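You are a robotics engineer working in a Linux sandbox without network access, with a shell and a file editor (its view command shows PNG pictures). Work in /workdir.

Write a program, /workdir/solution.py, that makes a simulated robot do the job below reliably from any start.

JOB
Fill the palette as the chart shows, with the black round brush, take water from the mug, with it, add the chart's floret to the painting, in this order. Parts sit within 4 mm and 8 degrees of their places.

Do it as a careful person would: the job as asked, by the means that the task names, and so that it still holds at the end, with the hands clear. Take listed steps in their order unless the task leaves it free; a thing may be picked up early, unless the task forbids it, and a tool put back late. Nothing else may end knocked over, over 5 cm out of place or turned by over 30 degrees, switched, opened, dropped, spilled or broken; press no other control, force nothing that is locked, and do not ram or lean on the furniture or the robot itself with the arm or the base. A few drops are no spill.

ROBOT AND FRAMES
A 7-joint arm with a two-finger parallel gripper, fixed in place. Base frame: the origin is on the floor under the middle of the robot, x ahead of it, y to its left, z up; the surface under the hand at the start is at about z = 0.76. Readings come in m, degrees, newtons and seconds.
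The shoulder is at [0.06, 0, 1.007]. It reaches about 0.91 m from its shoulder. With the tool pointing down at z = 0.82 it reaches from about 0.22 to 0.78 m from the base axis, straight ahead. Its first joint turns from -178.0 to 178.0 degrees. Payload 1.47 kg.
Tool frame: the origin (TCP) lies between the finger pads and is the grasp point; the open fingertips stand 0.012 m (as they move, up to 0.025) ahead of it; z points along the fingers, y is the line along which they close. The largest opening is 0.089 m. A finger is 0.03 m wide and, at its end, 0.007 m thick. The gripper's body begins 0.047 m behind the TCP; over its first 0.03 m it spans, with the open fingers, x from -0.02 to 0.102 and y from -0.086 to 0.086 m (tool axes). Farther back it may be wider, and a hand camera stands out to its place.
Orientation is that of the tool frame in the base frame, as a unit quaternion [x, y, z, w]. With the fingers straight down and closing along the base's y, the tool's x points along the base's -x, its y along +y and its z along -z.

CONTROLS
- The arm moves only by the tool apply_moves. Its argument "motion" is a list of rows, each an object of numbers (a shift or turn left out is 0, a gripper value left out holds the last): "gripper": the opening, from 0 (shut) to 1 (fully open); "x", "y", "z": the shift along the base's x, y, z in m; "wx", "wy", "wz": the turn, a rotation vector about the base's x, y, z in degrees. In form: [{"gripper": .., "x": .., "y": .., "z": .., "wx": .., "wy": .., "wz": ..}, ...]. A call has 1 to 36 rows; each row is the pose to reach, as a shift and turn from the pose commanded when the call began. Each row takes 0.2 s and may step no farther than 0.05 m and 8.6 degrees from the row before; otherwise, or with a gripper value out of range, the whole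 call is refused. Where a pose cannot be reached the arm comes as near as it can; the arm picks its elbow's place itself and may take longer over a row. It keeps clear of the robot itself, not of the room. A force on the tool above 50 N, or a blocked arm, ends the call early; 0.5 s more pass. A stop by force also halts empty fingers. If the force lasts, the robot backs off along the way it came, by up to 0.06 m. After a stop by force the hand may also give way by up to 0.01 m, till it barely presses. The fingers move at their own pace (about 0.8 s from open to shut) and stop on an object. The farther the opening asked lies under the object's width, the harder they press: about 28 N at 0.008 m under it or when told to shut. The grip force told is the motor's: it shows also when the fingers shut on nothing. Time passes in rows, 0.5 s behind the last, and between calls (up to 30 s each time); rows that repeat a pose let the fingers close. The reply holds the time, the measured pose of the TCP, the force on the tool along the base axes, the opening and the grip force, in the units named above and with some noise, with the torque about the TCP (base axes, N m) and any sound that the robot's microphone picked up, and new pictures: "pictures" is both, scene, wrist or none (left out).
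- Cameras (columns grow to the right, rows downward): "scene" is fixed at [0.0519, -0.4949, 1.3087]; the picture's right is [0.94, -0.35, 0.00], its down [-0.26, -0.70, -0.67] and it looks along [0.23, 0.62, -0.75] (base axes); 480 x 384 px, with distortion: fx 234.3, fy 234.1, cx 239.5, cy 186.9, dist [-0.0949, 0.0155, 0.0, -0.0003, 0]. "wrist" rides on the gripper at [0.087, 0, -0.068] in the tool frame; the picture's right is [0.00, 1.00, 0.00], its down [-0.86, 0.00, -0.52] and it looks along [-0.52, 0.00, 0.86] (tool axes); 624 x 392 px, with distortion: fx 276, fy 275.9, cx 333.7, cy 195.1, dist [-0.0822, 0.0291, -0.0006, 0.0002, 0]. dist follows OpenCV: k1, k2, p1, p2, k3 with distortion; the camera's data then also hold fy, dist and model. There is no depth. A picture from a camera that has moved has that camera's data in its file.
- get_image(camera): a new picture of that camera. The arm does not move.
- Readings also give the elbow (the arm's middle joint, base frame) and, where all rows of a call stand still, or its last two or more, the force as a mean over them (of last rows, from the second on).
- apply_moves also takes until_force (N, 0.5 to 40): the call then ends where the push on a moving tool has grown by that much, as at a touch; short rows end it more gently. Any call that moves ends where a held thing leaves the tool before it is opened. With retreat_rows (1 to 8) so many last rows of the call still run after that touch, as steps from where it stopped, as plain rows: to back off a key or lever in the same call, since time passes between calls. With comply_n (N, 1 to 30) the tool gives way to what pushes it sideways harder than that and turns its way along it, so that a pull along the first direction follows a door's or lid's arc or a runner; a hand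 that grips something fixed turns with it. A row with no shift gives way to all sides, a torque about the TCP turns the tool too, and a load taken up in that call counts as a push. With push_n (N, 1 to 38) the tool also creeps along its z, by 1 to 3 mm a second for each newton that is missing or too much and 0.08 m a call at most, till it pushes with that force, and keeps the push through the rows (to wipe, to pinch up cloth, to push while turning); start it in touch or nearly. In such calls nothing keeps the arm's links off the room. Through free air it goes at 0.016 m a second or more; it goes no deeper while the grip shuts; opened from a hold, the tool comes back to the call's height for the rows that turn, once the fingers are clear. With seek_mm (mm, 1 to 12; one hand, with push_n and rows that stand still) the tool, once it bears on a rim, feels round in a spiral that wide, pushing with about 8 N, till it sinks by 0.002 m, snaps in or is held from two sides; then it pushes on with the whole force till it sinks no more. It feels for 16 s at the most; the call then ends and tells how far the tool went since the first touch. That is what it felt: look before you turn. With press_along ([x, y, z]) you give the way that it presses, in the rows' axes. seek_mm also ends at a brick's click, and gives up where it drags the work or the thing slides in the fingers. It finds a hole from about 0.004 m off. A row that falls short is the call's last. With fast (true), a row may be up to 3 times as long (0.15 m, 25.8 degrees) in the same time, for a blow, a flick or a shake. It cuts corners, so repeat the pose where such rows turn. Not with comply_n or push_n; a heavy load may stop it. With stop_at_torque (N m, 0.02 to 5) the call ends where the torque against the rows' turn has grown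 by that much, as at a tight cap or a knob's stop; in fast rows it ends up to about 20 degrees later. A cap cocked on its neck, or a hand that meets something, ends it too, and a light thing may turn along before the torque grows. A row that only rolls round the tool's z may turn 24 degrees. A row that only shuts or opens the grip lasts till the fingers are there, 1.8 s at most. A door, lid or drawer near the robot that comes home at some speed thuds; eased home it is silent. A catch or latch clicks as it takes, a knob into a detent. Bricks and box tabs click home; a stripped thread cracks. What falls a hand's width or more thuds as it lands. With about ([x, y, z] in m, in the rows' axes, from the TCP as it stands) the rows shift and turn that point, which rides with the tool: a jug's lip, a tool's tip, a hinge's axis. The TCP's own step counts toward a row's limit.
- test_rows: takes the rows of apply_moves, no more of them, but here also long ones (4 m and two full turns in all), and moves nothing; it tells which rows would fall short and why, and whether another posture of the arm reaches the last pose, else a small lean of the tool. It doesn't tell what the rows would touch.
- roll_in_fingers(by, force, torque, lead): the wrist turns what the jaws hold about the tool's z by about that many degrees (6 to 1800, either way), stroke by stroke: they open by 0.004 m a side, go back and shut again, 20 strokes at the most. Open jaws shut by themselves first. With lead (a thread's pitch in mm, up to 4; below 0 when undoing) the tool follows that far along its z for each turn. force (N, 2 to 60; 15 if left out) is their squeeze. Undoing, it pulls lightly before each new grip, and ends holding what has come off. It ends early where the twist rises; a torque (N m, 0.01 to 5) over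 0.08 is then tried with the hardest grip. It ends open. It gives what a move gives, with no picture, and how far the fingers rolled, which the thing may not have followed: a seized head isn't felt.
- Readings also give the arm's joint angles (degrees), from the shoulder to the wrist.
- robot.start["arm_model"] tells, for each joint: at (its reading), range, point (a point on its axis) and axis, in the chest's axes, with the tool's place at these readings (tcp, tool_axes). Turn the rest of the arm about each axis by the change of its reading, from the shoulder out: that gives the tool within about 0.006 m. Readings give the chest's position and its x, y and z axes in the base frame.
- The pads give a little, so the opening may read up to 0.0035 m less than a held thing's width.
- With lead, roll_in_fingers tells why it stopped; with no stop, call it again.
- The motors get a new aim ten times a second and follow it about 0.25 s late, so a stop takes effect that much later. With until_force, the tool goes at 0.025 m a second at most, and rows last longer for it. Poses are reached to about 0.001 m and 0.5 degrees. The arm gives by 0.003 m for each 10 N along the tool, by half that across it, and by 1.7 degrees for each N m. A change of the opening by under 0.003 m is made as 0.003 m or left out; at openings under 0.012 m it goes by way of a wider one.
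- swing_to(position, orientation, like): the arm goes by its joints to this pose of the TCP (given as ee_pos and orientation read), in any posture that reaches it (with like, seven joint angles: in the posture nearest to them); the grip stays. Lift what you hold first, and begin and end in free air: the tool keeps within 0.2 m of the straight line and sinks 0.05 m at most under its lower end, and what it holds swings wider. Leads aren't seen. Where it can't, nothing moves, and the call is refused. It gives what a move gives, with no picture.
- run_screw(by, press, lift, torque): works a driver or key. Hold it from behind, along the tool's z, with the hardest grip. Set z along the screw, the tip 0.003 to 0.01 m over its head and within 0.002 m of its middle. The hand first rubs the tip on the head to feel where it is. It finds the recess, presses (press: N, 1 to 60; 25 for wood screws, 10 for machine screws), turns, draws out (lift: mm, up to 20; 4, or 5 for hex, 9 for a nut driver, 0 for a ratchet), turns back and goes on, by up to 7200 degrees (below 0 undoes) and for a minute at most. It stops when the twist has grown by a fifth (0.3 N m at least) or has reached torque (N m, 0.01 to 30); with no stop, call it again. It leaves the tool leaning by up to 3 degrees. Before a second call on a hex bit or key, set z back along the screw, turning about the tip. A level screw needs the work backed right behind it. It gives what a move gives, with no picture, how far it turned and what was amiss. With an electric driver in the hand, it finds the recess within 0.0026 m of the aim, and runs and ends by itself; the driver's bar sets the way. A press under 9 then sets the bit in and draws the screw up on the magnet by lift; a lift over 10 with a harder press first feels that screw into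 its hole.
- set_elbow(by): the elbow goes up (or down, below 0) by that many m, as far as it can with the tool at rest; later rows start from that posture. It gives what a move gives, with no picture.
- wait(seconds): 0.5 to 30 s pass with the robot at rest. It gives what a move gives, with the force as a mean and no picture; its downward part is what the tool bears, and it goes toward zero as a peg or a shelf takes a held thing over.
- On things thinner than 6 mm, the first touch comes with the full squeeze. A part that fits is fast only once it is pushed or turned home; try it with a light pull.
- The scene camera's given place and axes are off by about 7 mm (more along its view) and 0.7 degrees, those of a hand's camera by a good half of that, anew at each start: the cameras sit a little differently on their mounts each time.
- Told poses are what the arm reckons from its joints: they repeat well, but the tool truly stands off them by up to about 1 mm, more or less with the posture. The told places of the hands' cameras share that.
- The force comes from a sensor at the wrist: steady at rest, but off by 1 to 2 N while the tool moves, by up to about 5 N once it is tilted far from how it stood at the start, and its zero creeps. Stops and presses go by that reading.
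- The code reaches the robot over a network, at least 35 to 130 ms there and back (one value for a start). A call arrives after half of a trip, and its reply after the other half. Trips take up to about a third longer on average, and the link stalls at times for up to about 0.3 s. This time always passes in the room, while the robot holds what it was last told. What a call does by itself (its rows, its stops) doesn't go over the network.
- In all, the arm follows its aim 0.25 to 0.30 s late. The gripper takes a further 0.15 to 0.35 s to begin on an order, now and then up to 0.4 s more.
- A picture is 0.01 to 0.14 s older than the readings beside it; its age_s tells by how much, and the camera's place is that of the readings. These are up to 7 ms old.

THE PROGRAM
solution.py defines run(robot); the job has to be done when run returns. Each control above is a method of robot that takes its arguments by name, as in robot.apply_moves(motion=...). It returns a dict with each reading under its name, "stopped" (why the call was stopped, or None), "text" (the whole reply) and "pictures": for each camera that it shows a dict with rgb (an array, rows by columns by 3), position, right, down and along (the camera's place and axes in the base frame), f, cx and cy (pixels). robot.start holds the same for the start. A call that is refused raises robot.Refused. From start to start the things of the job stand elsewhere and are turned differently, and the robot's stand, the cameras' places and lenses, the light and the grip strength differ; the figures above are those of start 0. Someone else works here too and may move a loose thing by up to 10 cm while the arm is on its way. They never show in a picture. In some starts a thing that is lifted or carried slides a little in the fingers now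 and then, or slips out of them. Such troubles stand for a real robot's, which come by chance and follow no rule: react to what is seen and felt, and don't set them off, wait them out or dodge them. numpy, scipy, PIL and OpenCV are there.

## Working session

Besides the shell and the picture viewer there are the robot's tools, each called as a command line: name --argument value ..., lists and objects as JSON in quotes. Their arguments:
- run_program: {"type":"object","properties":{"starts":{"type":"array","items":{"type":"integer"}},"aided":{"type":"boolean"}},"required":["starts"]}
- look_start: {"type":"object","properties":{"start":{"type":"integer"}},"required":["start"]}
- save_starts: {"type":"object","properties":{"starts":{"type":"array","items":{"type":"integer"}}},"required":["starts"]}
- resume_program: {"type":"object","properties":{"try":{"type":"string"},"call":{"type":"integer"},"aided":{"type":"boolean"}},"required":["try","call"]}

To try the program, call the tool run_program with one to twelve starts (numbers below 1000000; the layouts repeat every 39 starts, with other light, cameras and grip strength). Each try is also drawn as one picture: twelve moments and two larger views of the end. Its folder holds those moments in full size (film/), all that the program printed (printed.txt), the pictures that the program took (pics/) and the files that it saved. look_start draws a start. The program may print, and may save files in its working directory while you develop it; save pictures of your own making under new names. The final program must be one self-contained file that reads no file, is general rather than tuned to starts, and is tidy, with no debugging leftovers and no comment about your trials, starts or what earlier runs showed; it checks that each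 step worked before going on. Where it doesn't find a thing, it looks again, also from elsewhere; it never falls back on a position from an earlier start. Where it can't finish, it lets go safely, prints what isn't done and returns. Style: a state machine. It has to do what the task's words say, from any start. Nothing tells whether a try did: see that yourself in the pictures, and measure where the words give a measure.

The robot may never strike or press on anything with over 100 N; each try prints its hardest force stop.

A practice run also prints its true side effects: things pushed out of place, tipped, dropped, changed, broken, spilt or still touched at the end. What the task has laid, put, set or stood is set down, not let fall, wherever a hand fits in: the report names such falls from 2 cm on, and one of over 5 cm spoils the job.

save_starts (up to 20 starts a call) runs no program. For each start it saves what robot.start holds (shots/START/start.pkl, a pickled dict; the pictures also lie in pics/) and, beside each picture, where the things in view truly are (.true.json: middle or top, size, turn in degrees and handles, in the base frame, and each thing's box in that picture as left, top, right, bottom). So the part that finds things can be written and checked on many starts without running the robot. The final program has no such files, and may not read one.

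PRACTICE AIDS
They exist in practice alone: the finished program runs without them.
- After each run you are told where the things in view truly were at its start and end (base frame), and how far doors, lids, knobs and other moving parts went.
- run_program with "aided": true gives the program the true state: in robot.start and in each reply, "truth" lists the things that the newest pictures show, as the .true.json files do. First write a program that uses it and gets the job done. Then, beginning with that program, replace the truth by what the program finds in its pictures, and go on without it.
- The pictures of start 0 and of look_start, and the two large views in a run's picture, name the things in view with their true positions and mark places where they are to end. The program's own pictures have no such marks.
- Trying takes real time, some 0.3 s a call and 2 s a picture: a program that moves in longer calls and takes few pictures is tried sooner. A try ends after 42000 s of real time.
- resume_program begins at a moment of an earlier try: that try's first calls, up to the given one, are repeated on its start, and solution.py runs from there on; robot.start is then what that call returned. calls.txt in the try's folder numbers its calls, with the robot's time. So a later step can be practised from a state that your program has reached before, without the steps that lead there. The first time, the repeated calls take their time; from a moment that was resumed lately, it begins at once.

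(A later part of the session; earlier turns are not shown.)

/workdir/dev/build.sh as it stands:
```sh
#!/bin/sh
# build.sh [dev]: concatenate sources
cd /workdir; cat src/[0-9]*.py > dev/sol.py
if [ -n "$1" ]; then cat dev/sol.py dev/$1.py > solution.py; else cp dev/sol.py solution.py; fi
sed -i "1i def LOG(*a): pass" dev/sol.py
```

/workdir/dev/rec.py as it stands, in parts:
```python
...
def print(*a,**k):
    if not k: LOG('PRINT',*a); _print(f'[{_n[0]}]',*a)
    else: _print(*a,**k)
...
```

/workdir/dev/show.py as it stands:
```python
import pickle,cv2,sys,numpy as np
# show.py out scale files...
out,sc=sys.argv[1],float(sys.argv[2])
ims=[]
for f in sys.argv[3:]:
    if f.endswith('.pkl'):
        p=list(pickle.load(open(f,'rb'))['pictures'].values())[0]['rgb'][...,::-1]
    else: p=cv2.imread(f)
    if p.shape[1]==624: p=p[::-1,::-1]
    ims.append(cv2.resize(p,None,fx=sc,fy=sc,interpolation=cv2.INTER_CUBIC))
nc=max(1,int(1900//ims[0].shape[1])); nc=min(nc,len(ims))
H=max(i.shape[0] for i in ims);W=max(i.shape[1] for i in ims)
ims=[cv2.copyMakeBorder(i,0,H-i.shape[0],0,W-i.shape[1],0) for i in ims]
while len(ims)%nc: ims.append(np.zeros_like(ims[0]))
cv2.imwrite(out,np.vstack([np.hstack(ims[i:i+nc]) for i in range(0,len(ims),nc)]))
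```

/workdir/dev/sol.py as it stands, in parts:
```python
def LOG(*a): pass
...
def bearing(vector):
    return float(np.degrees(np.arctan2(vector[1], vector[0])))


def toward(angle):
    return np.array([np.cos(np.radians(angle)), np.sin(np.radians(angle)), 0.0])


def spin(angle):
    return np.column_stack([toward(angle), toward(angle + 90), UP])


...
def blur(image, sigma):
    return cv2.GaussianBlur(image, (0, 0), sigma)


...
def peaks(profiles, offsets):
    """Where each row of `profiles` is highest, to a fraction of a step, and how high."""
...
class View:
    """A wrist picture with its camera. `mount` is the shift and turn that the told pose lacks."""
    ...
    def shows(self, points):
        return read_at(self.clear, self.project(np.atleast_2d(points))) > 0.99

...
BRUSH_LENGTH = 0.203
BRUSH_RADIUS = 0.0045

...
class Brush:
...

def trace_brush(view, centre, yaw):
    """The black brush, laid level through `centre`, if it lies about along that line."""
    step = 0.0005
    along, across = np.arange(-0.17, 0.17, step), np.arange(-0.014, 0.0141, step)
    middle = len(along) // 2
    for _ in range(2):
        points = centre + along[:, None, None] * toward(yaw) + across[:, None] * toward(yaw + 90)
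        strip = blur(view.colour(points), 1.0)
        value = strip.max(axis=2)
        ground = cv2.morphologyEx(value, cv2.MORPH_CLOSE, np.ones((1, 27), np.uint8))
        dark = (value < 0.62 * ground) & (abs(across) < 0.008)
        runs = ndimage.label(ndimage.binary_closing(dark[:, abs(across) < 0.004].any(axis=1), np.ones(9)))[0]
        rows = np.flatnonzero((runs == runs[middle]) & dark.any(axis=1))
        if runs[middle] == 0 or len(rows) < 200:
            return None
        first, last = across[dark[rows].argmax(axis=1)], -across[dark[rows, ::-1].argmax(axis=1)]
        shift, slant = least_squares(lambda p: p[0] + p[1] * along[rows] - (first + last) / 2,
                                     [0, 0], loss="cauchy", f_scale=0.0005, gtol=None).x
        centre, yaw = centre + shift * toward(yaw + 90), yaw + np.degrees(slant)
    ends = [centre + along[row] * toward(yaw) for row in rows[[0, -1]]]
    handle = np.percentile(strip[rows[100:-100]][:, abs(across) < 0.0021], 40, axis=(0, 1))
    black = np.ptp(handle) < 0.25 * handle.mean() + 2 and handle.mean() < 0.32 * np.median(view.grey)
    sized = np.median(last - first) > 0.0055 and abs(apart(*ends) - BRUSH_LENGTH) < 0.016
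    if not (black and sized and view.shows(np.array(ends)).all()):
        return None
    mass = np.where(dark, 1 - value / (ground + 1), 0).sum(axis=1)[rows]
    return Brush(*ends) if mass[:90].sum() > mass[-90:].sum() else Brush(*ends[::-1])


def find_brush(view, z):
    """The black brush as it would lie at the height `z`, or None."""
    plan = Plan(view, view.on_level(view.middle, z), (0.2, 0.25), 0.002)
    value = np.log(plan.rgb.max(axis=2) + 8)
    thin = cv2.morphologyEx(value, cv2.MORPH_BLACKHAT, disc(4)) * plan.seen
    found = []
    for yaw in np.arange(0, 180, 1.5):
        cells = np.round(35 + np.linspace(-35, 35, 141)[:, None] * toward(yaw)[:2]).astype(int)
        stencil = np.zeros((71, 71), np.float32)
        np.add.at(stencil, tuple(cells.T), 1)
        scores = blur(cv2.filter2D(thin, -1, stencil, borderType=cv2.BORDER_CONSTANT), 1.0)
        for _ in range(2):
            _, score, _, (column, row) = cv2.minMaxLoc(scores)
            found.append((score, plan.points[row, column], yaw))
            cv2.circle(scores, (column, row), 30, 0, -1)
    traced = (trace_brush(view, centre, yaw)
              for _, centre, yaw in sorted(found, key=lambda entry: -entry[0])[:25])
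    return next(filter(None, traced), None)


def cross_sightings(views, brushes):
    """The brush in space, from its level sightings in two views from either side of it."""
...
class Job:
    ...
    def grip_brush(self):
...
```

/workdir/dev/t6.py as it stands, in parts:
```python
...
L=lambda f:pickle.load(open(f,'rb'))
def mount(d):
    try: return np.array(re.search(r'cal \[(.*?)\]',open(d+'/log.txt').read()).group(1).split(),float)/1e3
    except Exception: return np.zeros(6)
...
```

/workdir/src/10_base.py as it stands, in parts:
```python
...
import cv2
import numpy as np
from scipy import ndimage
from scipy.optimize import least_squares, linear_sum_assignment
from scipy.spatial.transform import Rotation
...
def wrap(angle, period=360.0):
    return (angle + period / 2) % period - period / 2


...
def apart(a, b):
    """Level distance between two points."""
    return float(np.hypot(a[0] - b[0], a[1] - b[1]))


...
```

View /workdir/v/a.png

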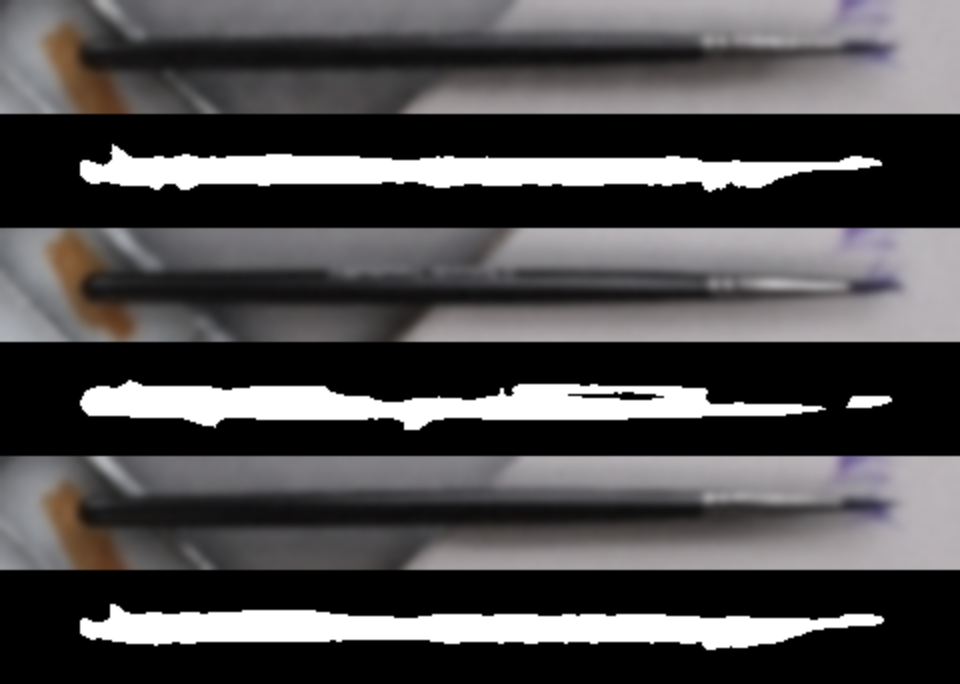

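```bash
cd /workdir && python3 - <<'E'
s=open('src/50_brush.py').read()
a=s.index('def trace_brush'); b=s.index('def find_brush')
new='''def trace_brush(view, centre, yaw):
    """The black brush, laid level through `centre`, if it lies about along that line."""
    step = 0.0005
    along, across = np.arange(-0.21, 0.2101, step), np.arange(-0.014, 0.0141, step)
    runs = np.arange(-0.03, BRUSH_LENGTH + 0.03, step)
    outline = np.interp(runs, [-step, step, HANDLE_LENGTH, HANDLE_LENGTH + step, 0.196, BRUSH_LENGTH],
                        [0, 1, 1, 0.4, 0.4, 0])
    handle = (runs > 0.008) & (runs < HANDLE_LENGTH - 0.005)
    for width in (0.006, 0.003, 0.003):
        points = centre + along[:, None, None] * toward(yaw) + across[:, None] * toward(yaw + 90)
        strip = blur(view.colour(points), 1.0)
        shade = np.log(strip.max(axis=2) + 25)
        dark = cv2.morphologyEx(shade, cv2.MORPH_BLACKHAT, np.ones((1, 29), np.uint8))
        depth = np.minimum(np.clip(dark / 0.3 - 0.6, 0, 1)[:, abs(across) < width].sum(axis=1) / 10, 1)
        misfits = [((np.lib.stride_tricks.sliding_window_view(depth[::way], len(runs)) - outline) ** 2)
                   .mean(axis=1) for way in (1, -1)]
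        flipped, first = np.unravel_index(np.argmin(misfits), np.shape(misfits))
        rows = np.arange(len(along))[::1 - 2 * flipped][first:first + len(runs)]
        slope = np.gradient(shade[rows[handle]], axis=1)
        right, left = (peaks(side * slope * (abs(across - side * 0.004) < width - 0.001), across)[0]
                       for side in (-1, 1))
        shift, slant = least_squares(lambda p: p[0] + p[1] * along[rows[handle]] - (left + right) / 2,
                                     [0, 0], loss="cauchy", f_scale=0.0003, gtol=None).x
        yaw += np.degrees(slant)
        centre = centre + shift * toward(yaw + 90) + along[rows].mean() * toward(yaw)
        yaw += 180 * flipped
    ends = centre + np.outer([-0.5, 0.5], BRUSH_LENGTH * toward(yaw))
    colour = np.percentile(strip[rows[handle]][:, abs(across) < 0.0021], 40, axis=(0, 1))
    black = np.ptp(colour) < 0.25 * colour.mean() + 2 and colour.mean() < 0.32 * np.median(view.grey)
    shaped = np.median(left - right) > 0.006 and np.min(misfits) < 0.08
    LOG('trace', black, np.median(left - right) * 1e3, np.min(misfits), colour)
    return Brush(*ends) if black and shaped and view.shows(ends).all() else None


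'''
s=s[:a]+new+s[b:]
s=s.replace('BRUSH_RADIUS = 0.0045','HANDLE_LENGTH = 0.155')
open('src/50_brush.py','w').write(s)
E
sh dev/build.sh rec; cat > dev/t12.py <<'E'
from t6 import *
import sol
last=[]
sol.LOG=lambda *a:last.append(a)
for f in sorted(glob.glob('runs/006*/brush.pkl')+glob.glob('runs/006*/far.pkl')+glob.glob('runs/01[012]*/*grip_brush.pkl')):
    r=L(f); v=View(r,mount(f.rsplit('/',1)[0])); last.clear(); t0=time.time()
    T=[t for t in r['truth'] if t['name']=='black round brush']
    b=find_brush(v,.773)
    if not T: print(f[5:],'notruth',b); continue
    c=np.array(T[0]['centre'])
    print(f[5:24], b and ((b.butt+.094*b.way-c)@spin(T[0]['yaw']+90)*1e3).round(1), b and round(bearing(b.way)-90-T[0]['yaw'],1), len(last), np.array(last[-1][1:4],float), round(time.time()-t0,1))
for d in sorted(glob.glob('runs/01[012]*')):
    fs=sorted(glob.glob(d+'/*grip_brush.pkl'))
    if len(fs)<3: continue
    V=[View(L(f),mount(d)) for f in fs[:3]]
    b=find_brush(V[0],.773)
    s=[trace_brush(v,b.middle,bearing(b.way)) for v in V[1:]]
    if all(s): b=cross_sightings(V[1:],s); print(d,b.butt*1e3,b.tip*1e3,b.slope)
    else: print(d,s)
E
python3 dev/t12.py
```

```text
006_start0/brush.pk [-1.5  1.1 -1. ] -0.8 1 [1.    8.067 0.009] 0.3
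006_start0/far.pkl [-0.8  2.2 -1. ] 0.1 1 [1.    7.825 0.035] 0.3
006_start1/brush.pk [-2.8 -2.1 -1. ] -1.1 1 [1.    7.369 0.019] 0.3
006_start1/far.pkl [ 3.7 -1.3 -1. ] -2.1 17 [1.    6.646 0.047] 0.8
006_start13/brush.p [-4.3 -7.6 -1. ] -0.5 1 [1.    7.31  0.034] 0.3
006_start13/far.pkl None None 25 [1.    7.554 0.027] 1.1
006_start17/brush.p [-1.6  0.8 -1. ] -0.1 1 [1.    7.455 0.031] 0.3
006_start17/far.pkl [ 1.1  2.  -1. ] -0.6 15 [1.    7.695 0.012] 0.7
006_start2/brush.pk [-3.5 -0.2 -1. ] -0.6 1 [1.    7.803 0.022] 0.3
006_start2/far.pkl [ 6.6  0.8 -1. ] -2.7 17 [1.    6.757 0.046] 0.8
006_start29/brush.p [ 3.6  3.3 -1. ] -0.2 1 [1.    7.386 0.028] 0.3
006_start29/far.pkl [ 5.7  2.1 -1. ] 0.0 1 [1.    7.485 0.022] 0.3
006_start36/brush.p [ 2.4 -1.9 -1. ] 0.4 1 [1.    8.153 0.023] 0.3
006_start36/far.pkl [13.2  1.  -1. ] -1.2 16 [1.    6.727 0.036] 0.8
006_start4/brush.pk [ 3.5 -3.  -1. ] 0.2 1 [1.    8.276 0.051] 0.3
006_start4/far.pkl [ 7.6 -1.2 -1. ] 0.5 1 [1.    7.833 0.025] 0.3
006_start5/brush.pk [ 0.4  1.4 -1. ] -0.2 1 [1.    7.588 0.036] 0.3
006_start5/far.pkl [ 4.5  2.4 -1. ] -0.6 11 [1.    7.825 0.017] 0.6
006_start6/brush.pk [ 2.7 -3.2 -1. ] -0.5 1 [1.    7.65  0.022] 0.3
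006_start6/far.pkl [10.1 -2.1 -1. ] -2.3 23 [1.    6.812 0.061] 1.0
006_start7/brush.pk [-2.5  2.  -1. ] -0.0 1 [1.    7.163 0.035] 0.3
006_start7/far.pkl [-0.5  2.7 -1. ] -1.3 15 [1.    7.594 0.018] 0.7
006_start8/brush.pk [ 3. -0. -1.] -0.8 1 [1.    6.934 0.024] 0.3
006_start8/far.pkl [ 3.8  0.6 -1. ] -1.7 11 [1.    7.5   0.017] 0.6
011_start0/053_grip [-0.   1.6 -1. ] 0.9 1 [1.    7.54  0.048] 0.3
011_start0/054_grip [12.1  3.6 -1. ] -181.6 20 [1.    6.705 0.035] 0.9
011_start0/055_grip None None 25 [1.    8.574 0.031] 1.0
011_start1/054_grip [-1.5 -1.5 -1. ] 0.3 1 [1.    6.962 0.034] 0.3
011_start1/055_grip [11.7 -0.2 -1. ] -2.1 25 [1.    7.789 0.071] 1.2
011_start1/056_grip None None 25 [0.    4.889 0.03 ] 1.1
011_start2/054_grip [ 4.3  1.3 -1. ] 0.4 1 [1.    7.089 0.049] 0.3
011_start2/055_grip [11.9  2.4 -1. ] -1.8 13 [1.    7.693 0.049] 0.8
011_start2/056_grip None None 25 [1.    7.934 0.03 ] 1.1
012_start1/050_grip [-1.4 -0.4 -1. ] 0.3 1 [1.    6.923 0.036] 0.3
012_start1/051_grip [-1.7  0.7 -1. ] 0.3 1 [1.    7.841 0.015] 0.3
012_start1/052_grip None None 25 [1.    5.507 0.144] 1.1
012_start4/062_grip [ 4.   0.2 -1. ] 0.7 1 [1.    6.176 0.05 ] 0.3
012_start4/063_grip [ 0.2 -0.  -1. ] 0.4 1 [1.    8.061 0.036] 0.3
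012_start4/064_grip [ 4.3  0.6 -1. ] 0.6 1 [1.    6.146 0.053] 0.3
012_start4/065_grip None None 25 [1.    7.98  0.021] 1.2
runs/011_start0 [None, None]
runs/011_start1 [None, None]
runs/011_start2 [None, None]
runs/012_start1 [Brush(butt=array([ 0.676, -0.11 ,  0.773]), tip=array([0.845, 0.003, 0.773])), None]
runs/012_start4 [ 681.134 -110.11   772.796] [847.16    8.419 771.461] -0.3747626659843092
```

```bash
cd /workdir && cat > dev/t13.py <<'E'
from t6 import *
ims=[]
for d in ('runs/012_start1','runs/012_start4'):
  V=[View(L(f),mount(d)) for f in sorted(glob.glob(d+'/*grip_brush.pkl'))[:3]]
  b=find_brush(V[0],.7727)
  for v in V[1:]:
    yaw=wrap(bearing(b.way),180)
    along, across = np.arange(-0.11, 0.11, .000125), np.arange(-0.010, 0.0101, .000125)
    points = b.middle + along[:, None, None] * toward(yaw) + across[:, None] * toward(yaw + 90)
    strip = v.colour(points)
    ims+= [255*(strip.transpose(1,0,2)/255)**.6]
    for s in (-.08,-.05,.03): print(strip[abs(along-s)<.008].max(axis=2).mean(0)[16:-16:4].round().astype(int))
cv2.imwrite('v/a.png',np.vstack(ims).astype(np.uint8)[...,::-1])
E
python3 dev/t13.py; python3 dev/show.py v/b.png 1.5 runs/012_start4/065*.pkl
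```

```text
[ 99  99 100 101 101 101 100  96  92  82  70  54  39  32  27  31  32  29  26  21  18  18  19  22  26  33  42  54  65  74  81  85  88]
[116 114 112 111 110 108 106 101  92  78  62  45  35  30  30  34  33  31  27  22  19  18  17  17  19  22  33  45  57  69  74  78  80]
[158 154 151 148 145 142 138 130 121 102  83  69  57  69  80  88  92  80  67  49  32  23  17  20  27  42  59  78  95 106 115 121 126]
[105 104 103 103 102 101  96  90  74  59  46  35  31  27  23  20  20  20  22  23  23  22  21  25  31  39  48  52  55  56  58  60  63]
[118 117 116 113 108 101  88  74  59  47  42  36  32  27  22  18  17  16  17  16  15  16  18  28  42  56  70  76  81  81  81  80  80]
[154 152 150 144 133 119 103  94  93  90  84  71  54  39  25  19  16  15  16  20  24  34  44  54  65  71  76  80  84  89  95 102 110]
[89 92 95 94 93 93 92 81 63 33 17 19 27 42 42 31 23 17 15 14 16 18 18 18 27 37 50 61 64 66 69 72 75]
[97 96 94 93 91 90 86 76 48 28 25 28 39 44 42 34 24 19 16 15 16 16 16 18 20 34 49 57 63 64 64 65 67]
[121 118 115 112 109 108 107  74  40  27  18  43  66  84  89  59  33  20  12  12  11   9  13  22  44  75  91  99 104 108 111 115 119]
[114 113 111 109 108 108 107 104  85  40  20  31  32  26  20  15  13  13  20  27  22  17  14  13  18  29  50  62  62  61  61  61  61]
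[115 114 111 109 108 108  95  78  46  19  34  43  31  21  16  13  13  14  16  16  15  14  13  16  21  46  71  76  79  76  73  72  70]
[128 127 126 125 117  98  70  48  71 101  84  53  30  13  11  11  12  12  11  12  14  20  34  45  54  60  62  65  69  72  75  82  90]
```

View /workdir/v/a.png

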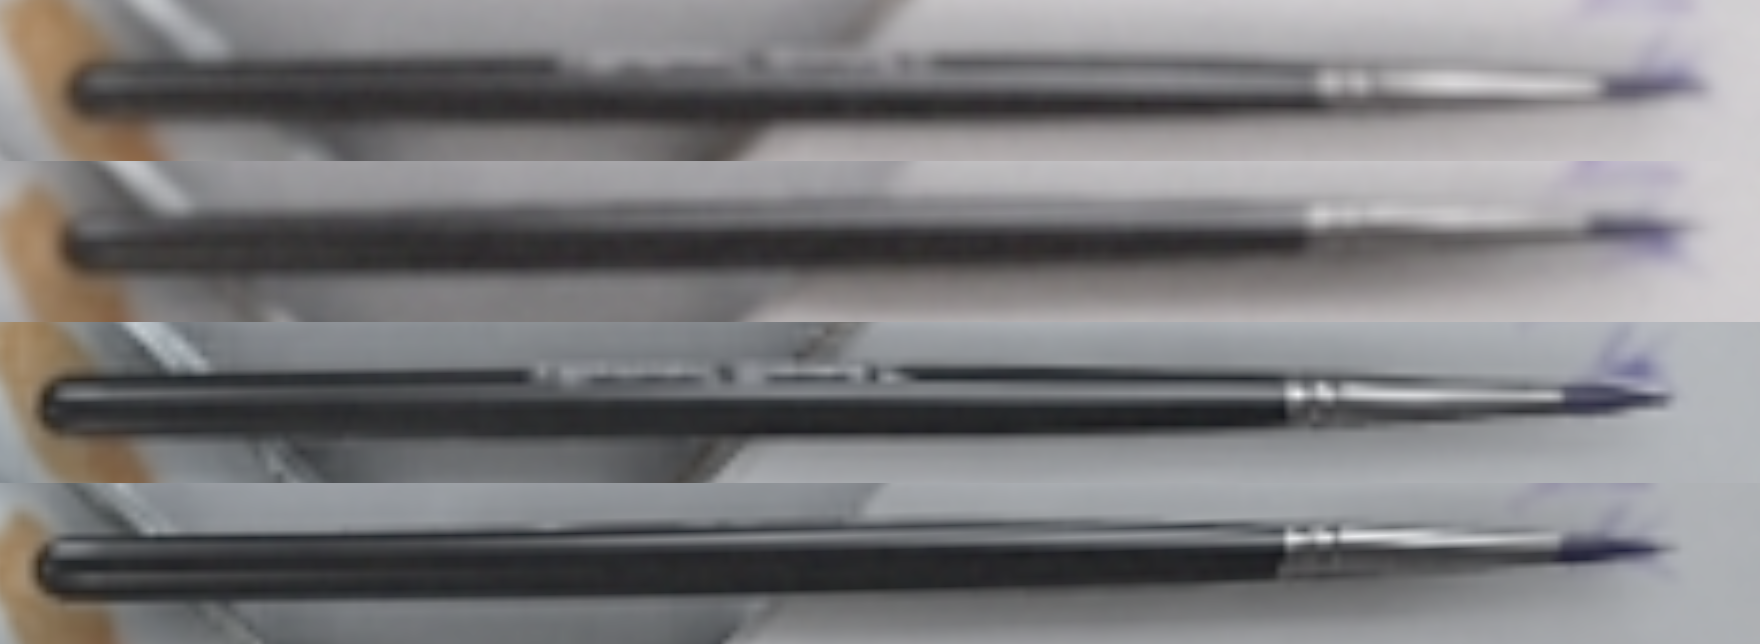

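View /workdir/v/b.png

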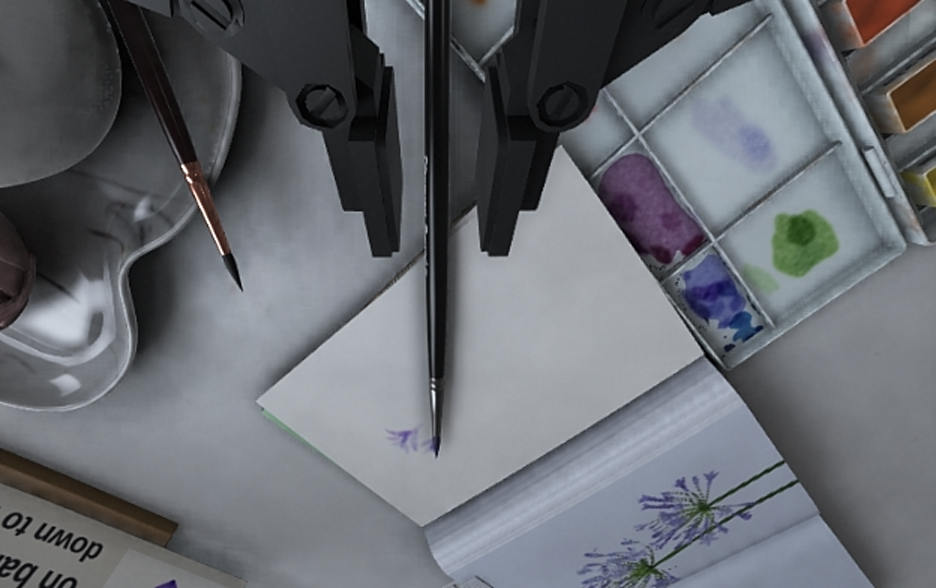

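```bash
cd /workdir && python3 - <<'E'
s=open('src/50_brush.py').read()
a=s.index('def trace_brush'); b=s.index('def find_brush')
new='''def trace_brush(view, centre, yaw):
    """The black brush, laid level through `centre`, if it lies about along that line."""
    step = 0.0005
    along, across = np.arange(-0.21, 0.2101, step), np.arange(-0.014, 0.0141, step)
    runs = np.arange(-0.03, BRUSH_LENGTH + 0.03, step)
    outline = np.interp(runs, [-step, 0.002, HANDLE_LENGTH, HANDLE_LENGTH + step, 0.196, BRUSH_LENGTH],
                        [0, 1, 1, 0.6, 0.4, 0])
    handle = (runs > 0.005) & (runs < HANDLE_LENGTH - 0.005)
    for reach in (0.008, 0.006, 0.005):
        points = centre + along[:, None, None] * toward(yaw) + across[:, None] * toward(yaw + 90)
        strip = blur(view.colour(points), 1.0)
        value = strip.max(axis=2)
        dark = cv2.morphologyEx(np.log(value + 25), cv2.MORPH_BLACKHAT, np.ones((1, 29), np.uint8))
        width = np.minimum(np.clip(dark / 0.3 - 0.6, 0, 1)[:, abs(across) < reach].sum(axis=1) / 14, 1)
        misfits = np.array([((sliding_window_view(width[::way], len(runs)) - outline) ** 2).mean(axis=1)
                            for way in (1, -1)])
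        flipped, first = np.unravel_index(misfits.argmin(), misfits.shape)
        rows = np.arange(len(along))[::1 - 2 * flipped][first:first + len(runs)]
        slope = np.gradient(value[rows[handle]], axis=1)
        middles = peaks(slope[:, 16:] - slope[:, :-16], across[8:-8])[0]
        shift, slant = least_squares(lambda p: p[0] + p[1] * along[rows[handle]] - middles,
                                     [0, 0], loss="cauchy", f_scale=0.0005, gtol=None).x
        yaw += np.degrees(slant)
        centre = centre + shift * toward(yaw + 90) + along[rows].mean() * toward(yaw)
        yaw += 180 * flipped
    half = BRUSH_LENGTH / 2 * toward(yaw)
    colour = np.percentile(strip[rows[handle]][:, abs(across) < 0.0021], 40, axis=(0, 1))
    black = np.ptp(colour) < 0.25 * colour.mean() + 2 and colour.mean() < 0.32 * np.median(view.grey)
    shown = view.shows(centre + np.outer(np.linspace(-1.1, 1.1, 12), half)).all()
    LOG('trace', black, shown, misfits.min(), np.ptp(colour) / (0.25 * colour.mean() + 2), colour.mean() / np.median(view.grey), centre)
    return Brush(centre - half, centre + half) if black and shown and misfits.min() < 0.05 else None


'''
s=s[:a]+new+s[b:]
open('src/50_brush.py','w').write(s)
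s=open('src/10_base.py').read()
s=s.replace('import numpy as np\n','import numpy as np\nfrom numpy.lib.stride_tricks import sliding_window_view\n')
open('src/10_base.py','w').write(s)
E
sh dev/build.sh rec; cat > dev/t12.py <<'E'
from t6 import *
import sol
last=[]
sol.LOG=lambda *a:last.append(a)
tb=sol.trace_brush
sol.trace_brush=lambda *a:(tb(*a),None)[1]
for f in sorted(glob.glob('runs/006*/brush.pkl')+glob.glob('runs/006*/left.pkl')+glob.glob('runs/006*/mug.pkl')+glob.glob('runs/012*/*grip_brush.pkl')):
    r=L(f); v=View(r,mount(f.rsplit('/',1)[0])); last.clear(); t0=time.time()
    T=[t for t in r['truth'] if t['name']=='black round brush']
    b=find_brush(v,.773)
    c=np.array(T[0]['centre']) if T else np.zeros(3)
    good=[a for a in last if apart(a[-1],c)<.02 and a[2]]; bad=[a for a in last if apart(a[-1],c)>=.02 and a[2]]
    print(f[5:24], good and np.array(good[0][3:6]), '|', bad and np.array(min(bad,key=lambda a:a[3])[3:6]), sum(a[1] and a[3]<.05 for a in bad))
sol.trace_brush=tb
for d in sorted(glob.glob('runs/01[2-9]*')):
    fs=sorted(glob.glob(d+'/*grip_brush.pkl'))
    if len(fs)<3: continue
    V=[View(L(f),mount(d)) for f in fs[:3]]
    b=find_brush(V[0],.773)
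    s=[trace_brush(v,b.middle,bearing(b.way)) for v in V[1:]]
    if all(s): b=cross_sightings(V[1:],s); print(d,b.butt*1e3,b.tip*1e3,b.slope)
    else: print(d,s)
E
python3 dev/t12.py
```

```text
006_start0/brush.pk [0.017 0.333 0.126] | [0.208 0.636 0.149] 0
006_start0/left.pkl [] | [] 0
006_start0/mug.pkl [0.031 0.457 0.187] | [0.153 0.103 0.449] 0
006_start1/brush.pk [0.01  0.168 0.16 ] | [] 0
006_start1/left.pkl [] | [] 0
006_start1/mug.pkl [0.025 0.164 0.209] | [0.345 0.166 0.378] 0
006_start13/brush.p [0.016 0.159 0.13 ] | [] 0
006_start13/left.pk [] | [0.152 0.08  0.625] 0
006_start13/mug.pkl [0.021 0.131 0.187] | [] 0
006_start17/brush.p [0.011 0.208 0.143] | [0.165 0.135 0.197] 0
006_start17/left.pk [] | [] 0
006_start17/mug.pkl [0.025 0.318 0.214] | [0.203 0.46  0.158] 0
006_start2/brush.pk [0.011 0.069 0.148] | [0.172 0.714 0.165] 0
006_start2/left.pkl [] | [] 0
006_start2/mug.pkl [0.02  0.181 0.226] | [0.24  0.046 0.478] 0
006_start29/brush.p [0.014 0.188 0.132] | [] 0
006_start29/left.pk [] | [] 0
006_start29/mug.pkl [0.023 0.14  0.219] | [] 0
006_start36/brush.p [0.012 0.07  0.129] | [0.177 0.723 0.145] 0
006_start36/left.pk [] | [] 0
006_start36/mug.pkl [0.025 0.014 0.193] | [] 0
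006_start4/brush.pk [0.019 0.275 0.141] | [0.169 0.651 0.159] 0
006_start4/left.pkl [] | [0.132 0.399 0.575] 0
006_start4/mug.pkl [0.029 0.36  0.194] | [0.286 0.123 0.349] 0
006_start5/brush.pk [0.015 0.174 0.135] | [] 0
006_start5/left.pkl [] | [] 0
006_start5/mug.pkl [0.033 0.179 0.211] | [0.398 0.127 0.351] 0
006_start6/brush.pk [0.013 0.164 0.134] | [] 0
006_start6/left.pkl [] | [] 0
006_start6/mug.pkl [0.02  0.183 0.194] | [] 0
006_start7/brush.pk [0.015 0.587 0.149] | [0.166 0.335 0.173] 0
006_start7/left.pkl [] | [] 0
006_start7/mug.pkl [0.028 0.528 0.184] | [0.271 0.28  0.353] 0
006_start8/brush.pk [0.013 0.068 0.143] | [0.21  0.672 0.134] 0
006_start8/left.pkl [] | [] 0
006_start8/mug.pkl [0.018 0.132 0.213] | [] 0
012_start1/050_grip [0.009 0.138 0.148] | [] 0
012_start1/051_grip [0.014 0.156 0.182] | [] 0
012_start1/052_grip [0.013 0.139 0.145] | [] 0
012_start4/062_grip [0.021 0.257 0.131] | [] 0
012_start4/063_grip [] | [] 0
012_start4/064_grip [0.022 0.29  0.124] | [] 0
012_start4/065_grip [] | [] 0
runs/012_start1 [ 677.233 -110.073  774.019] [843.664   1.302 777.279] 0.932717438449092
runs/012_start4 [None, Brush(butt=array([ 0.682, -0.109,  0.773]), tip=array([0.849, 0.007, 0.773]))]
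```

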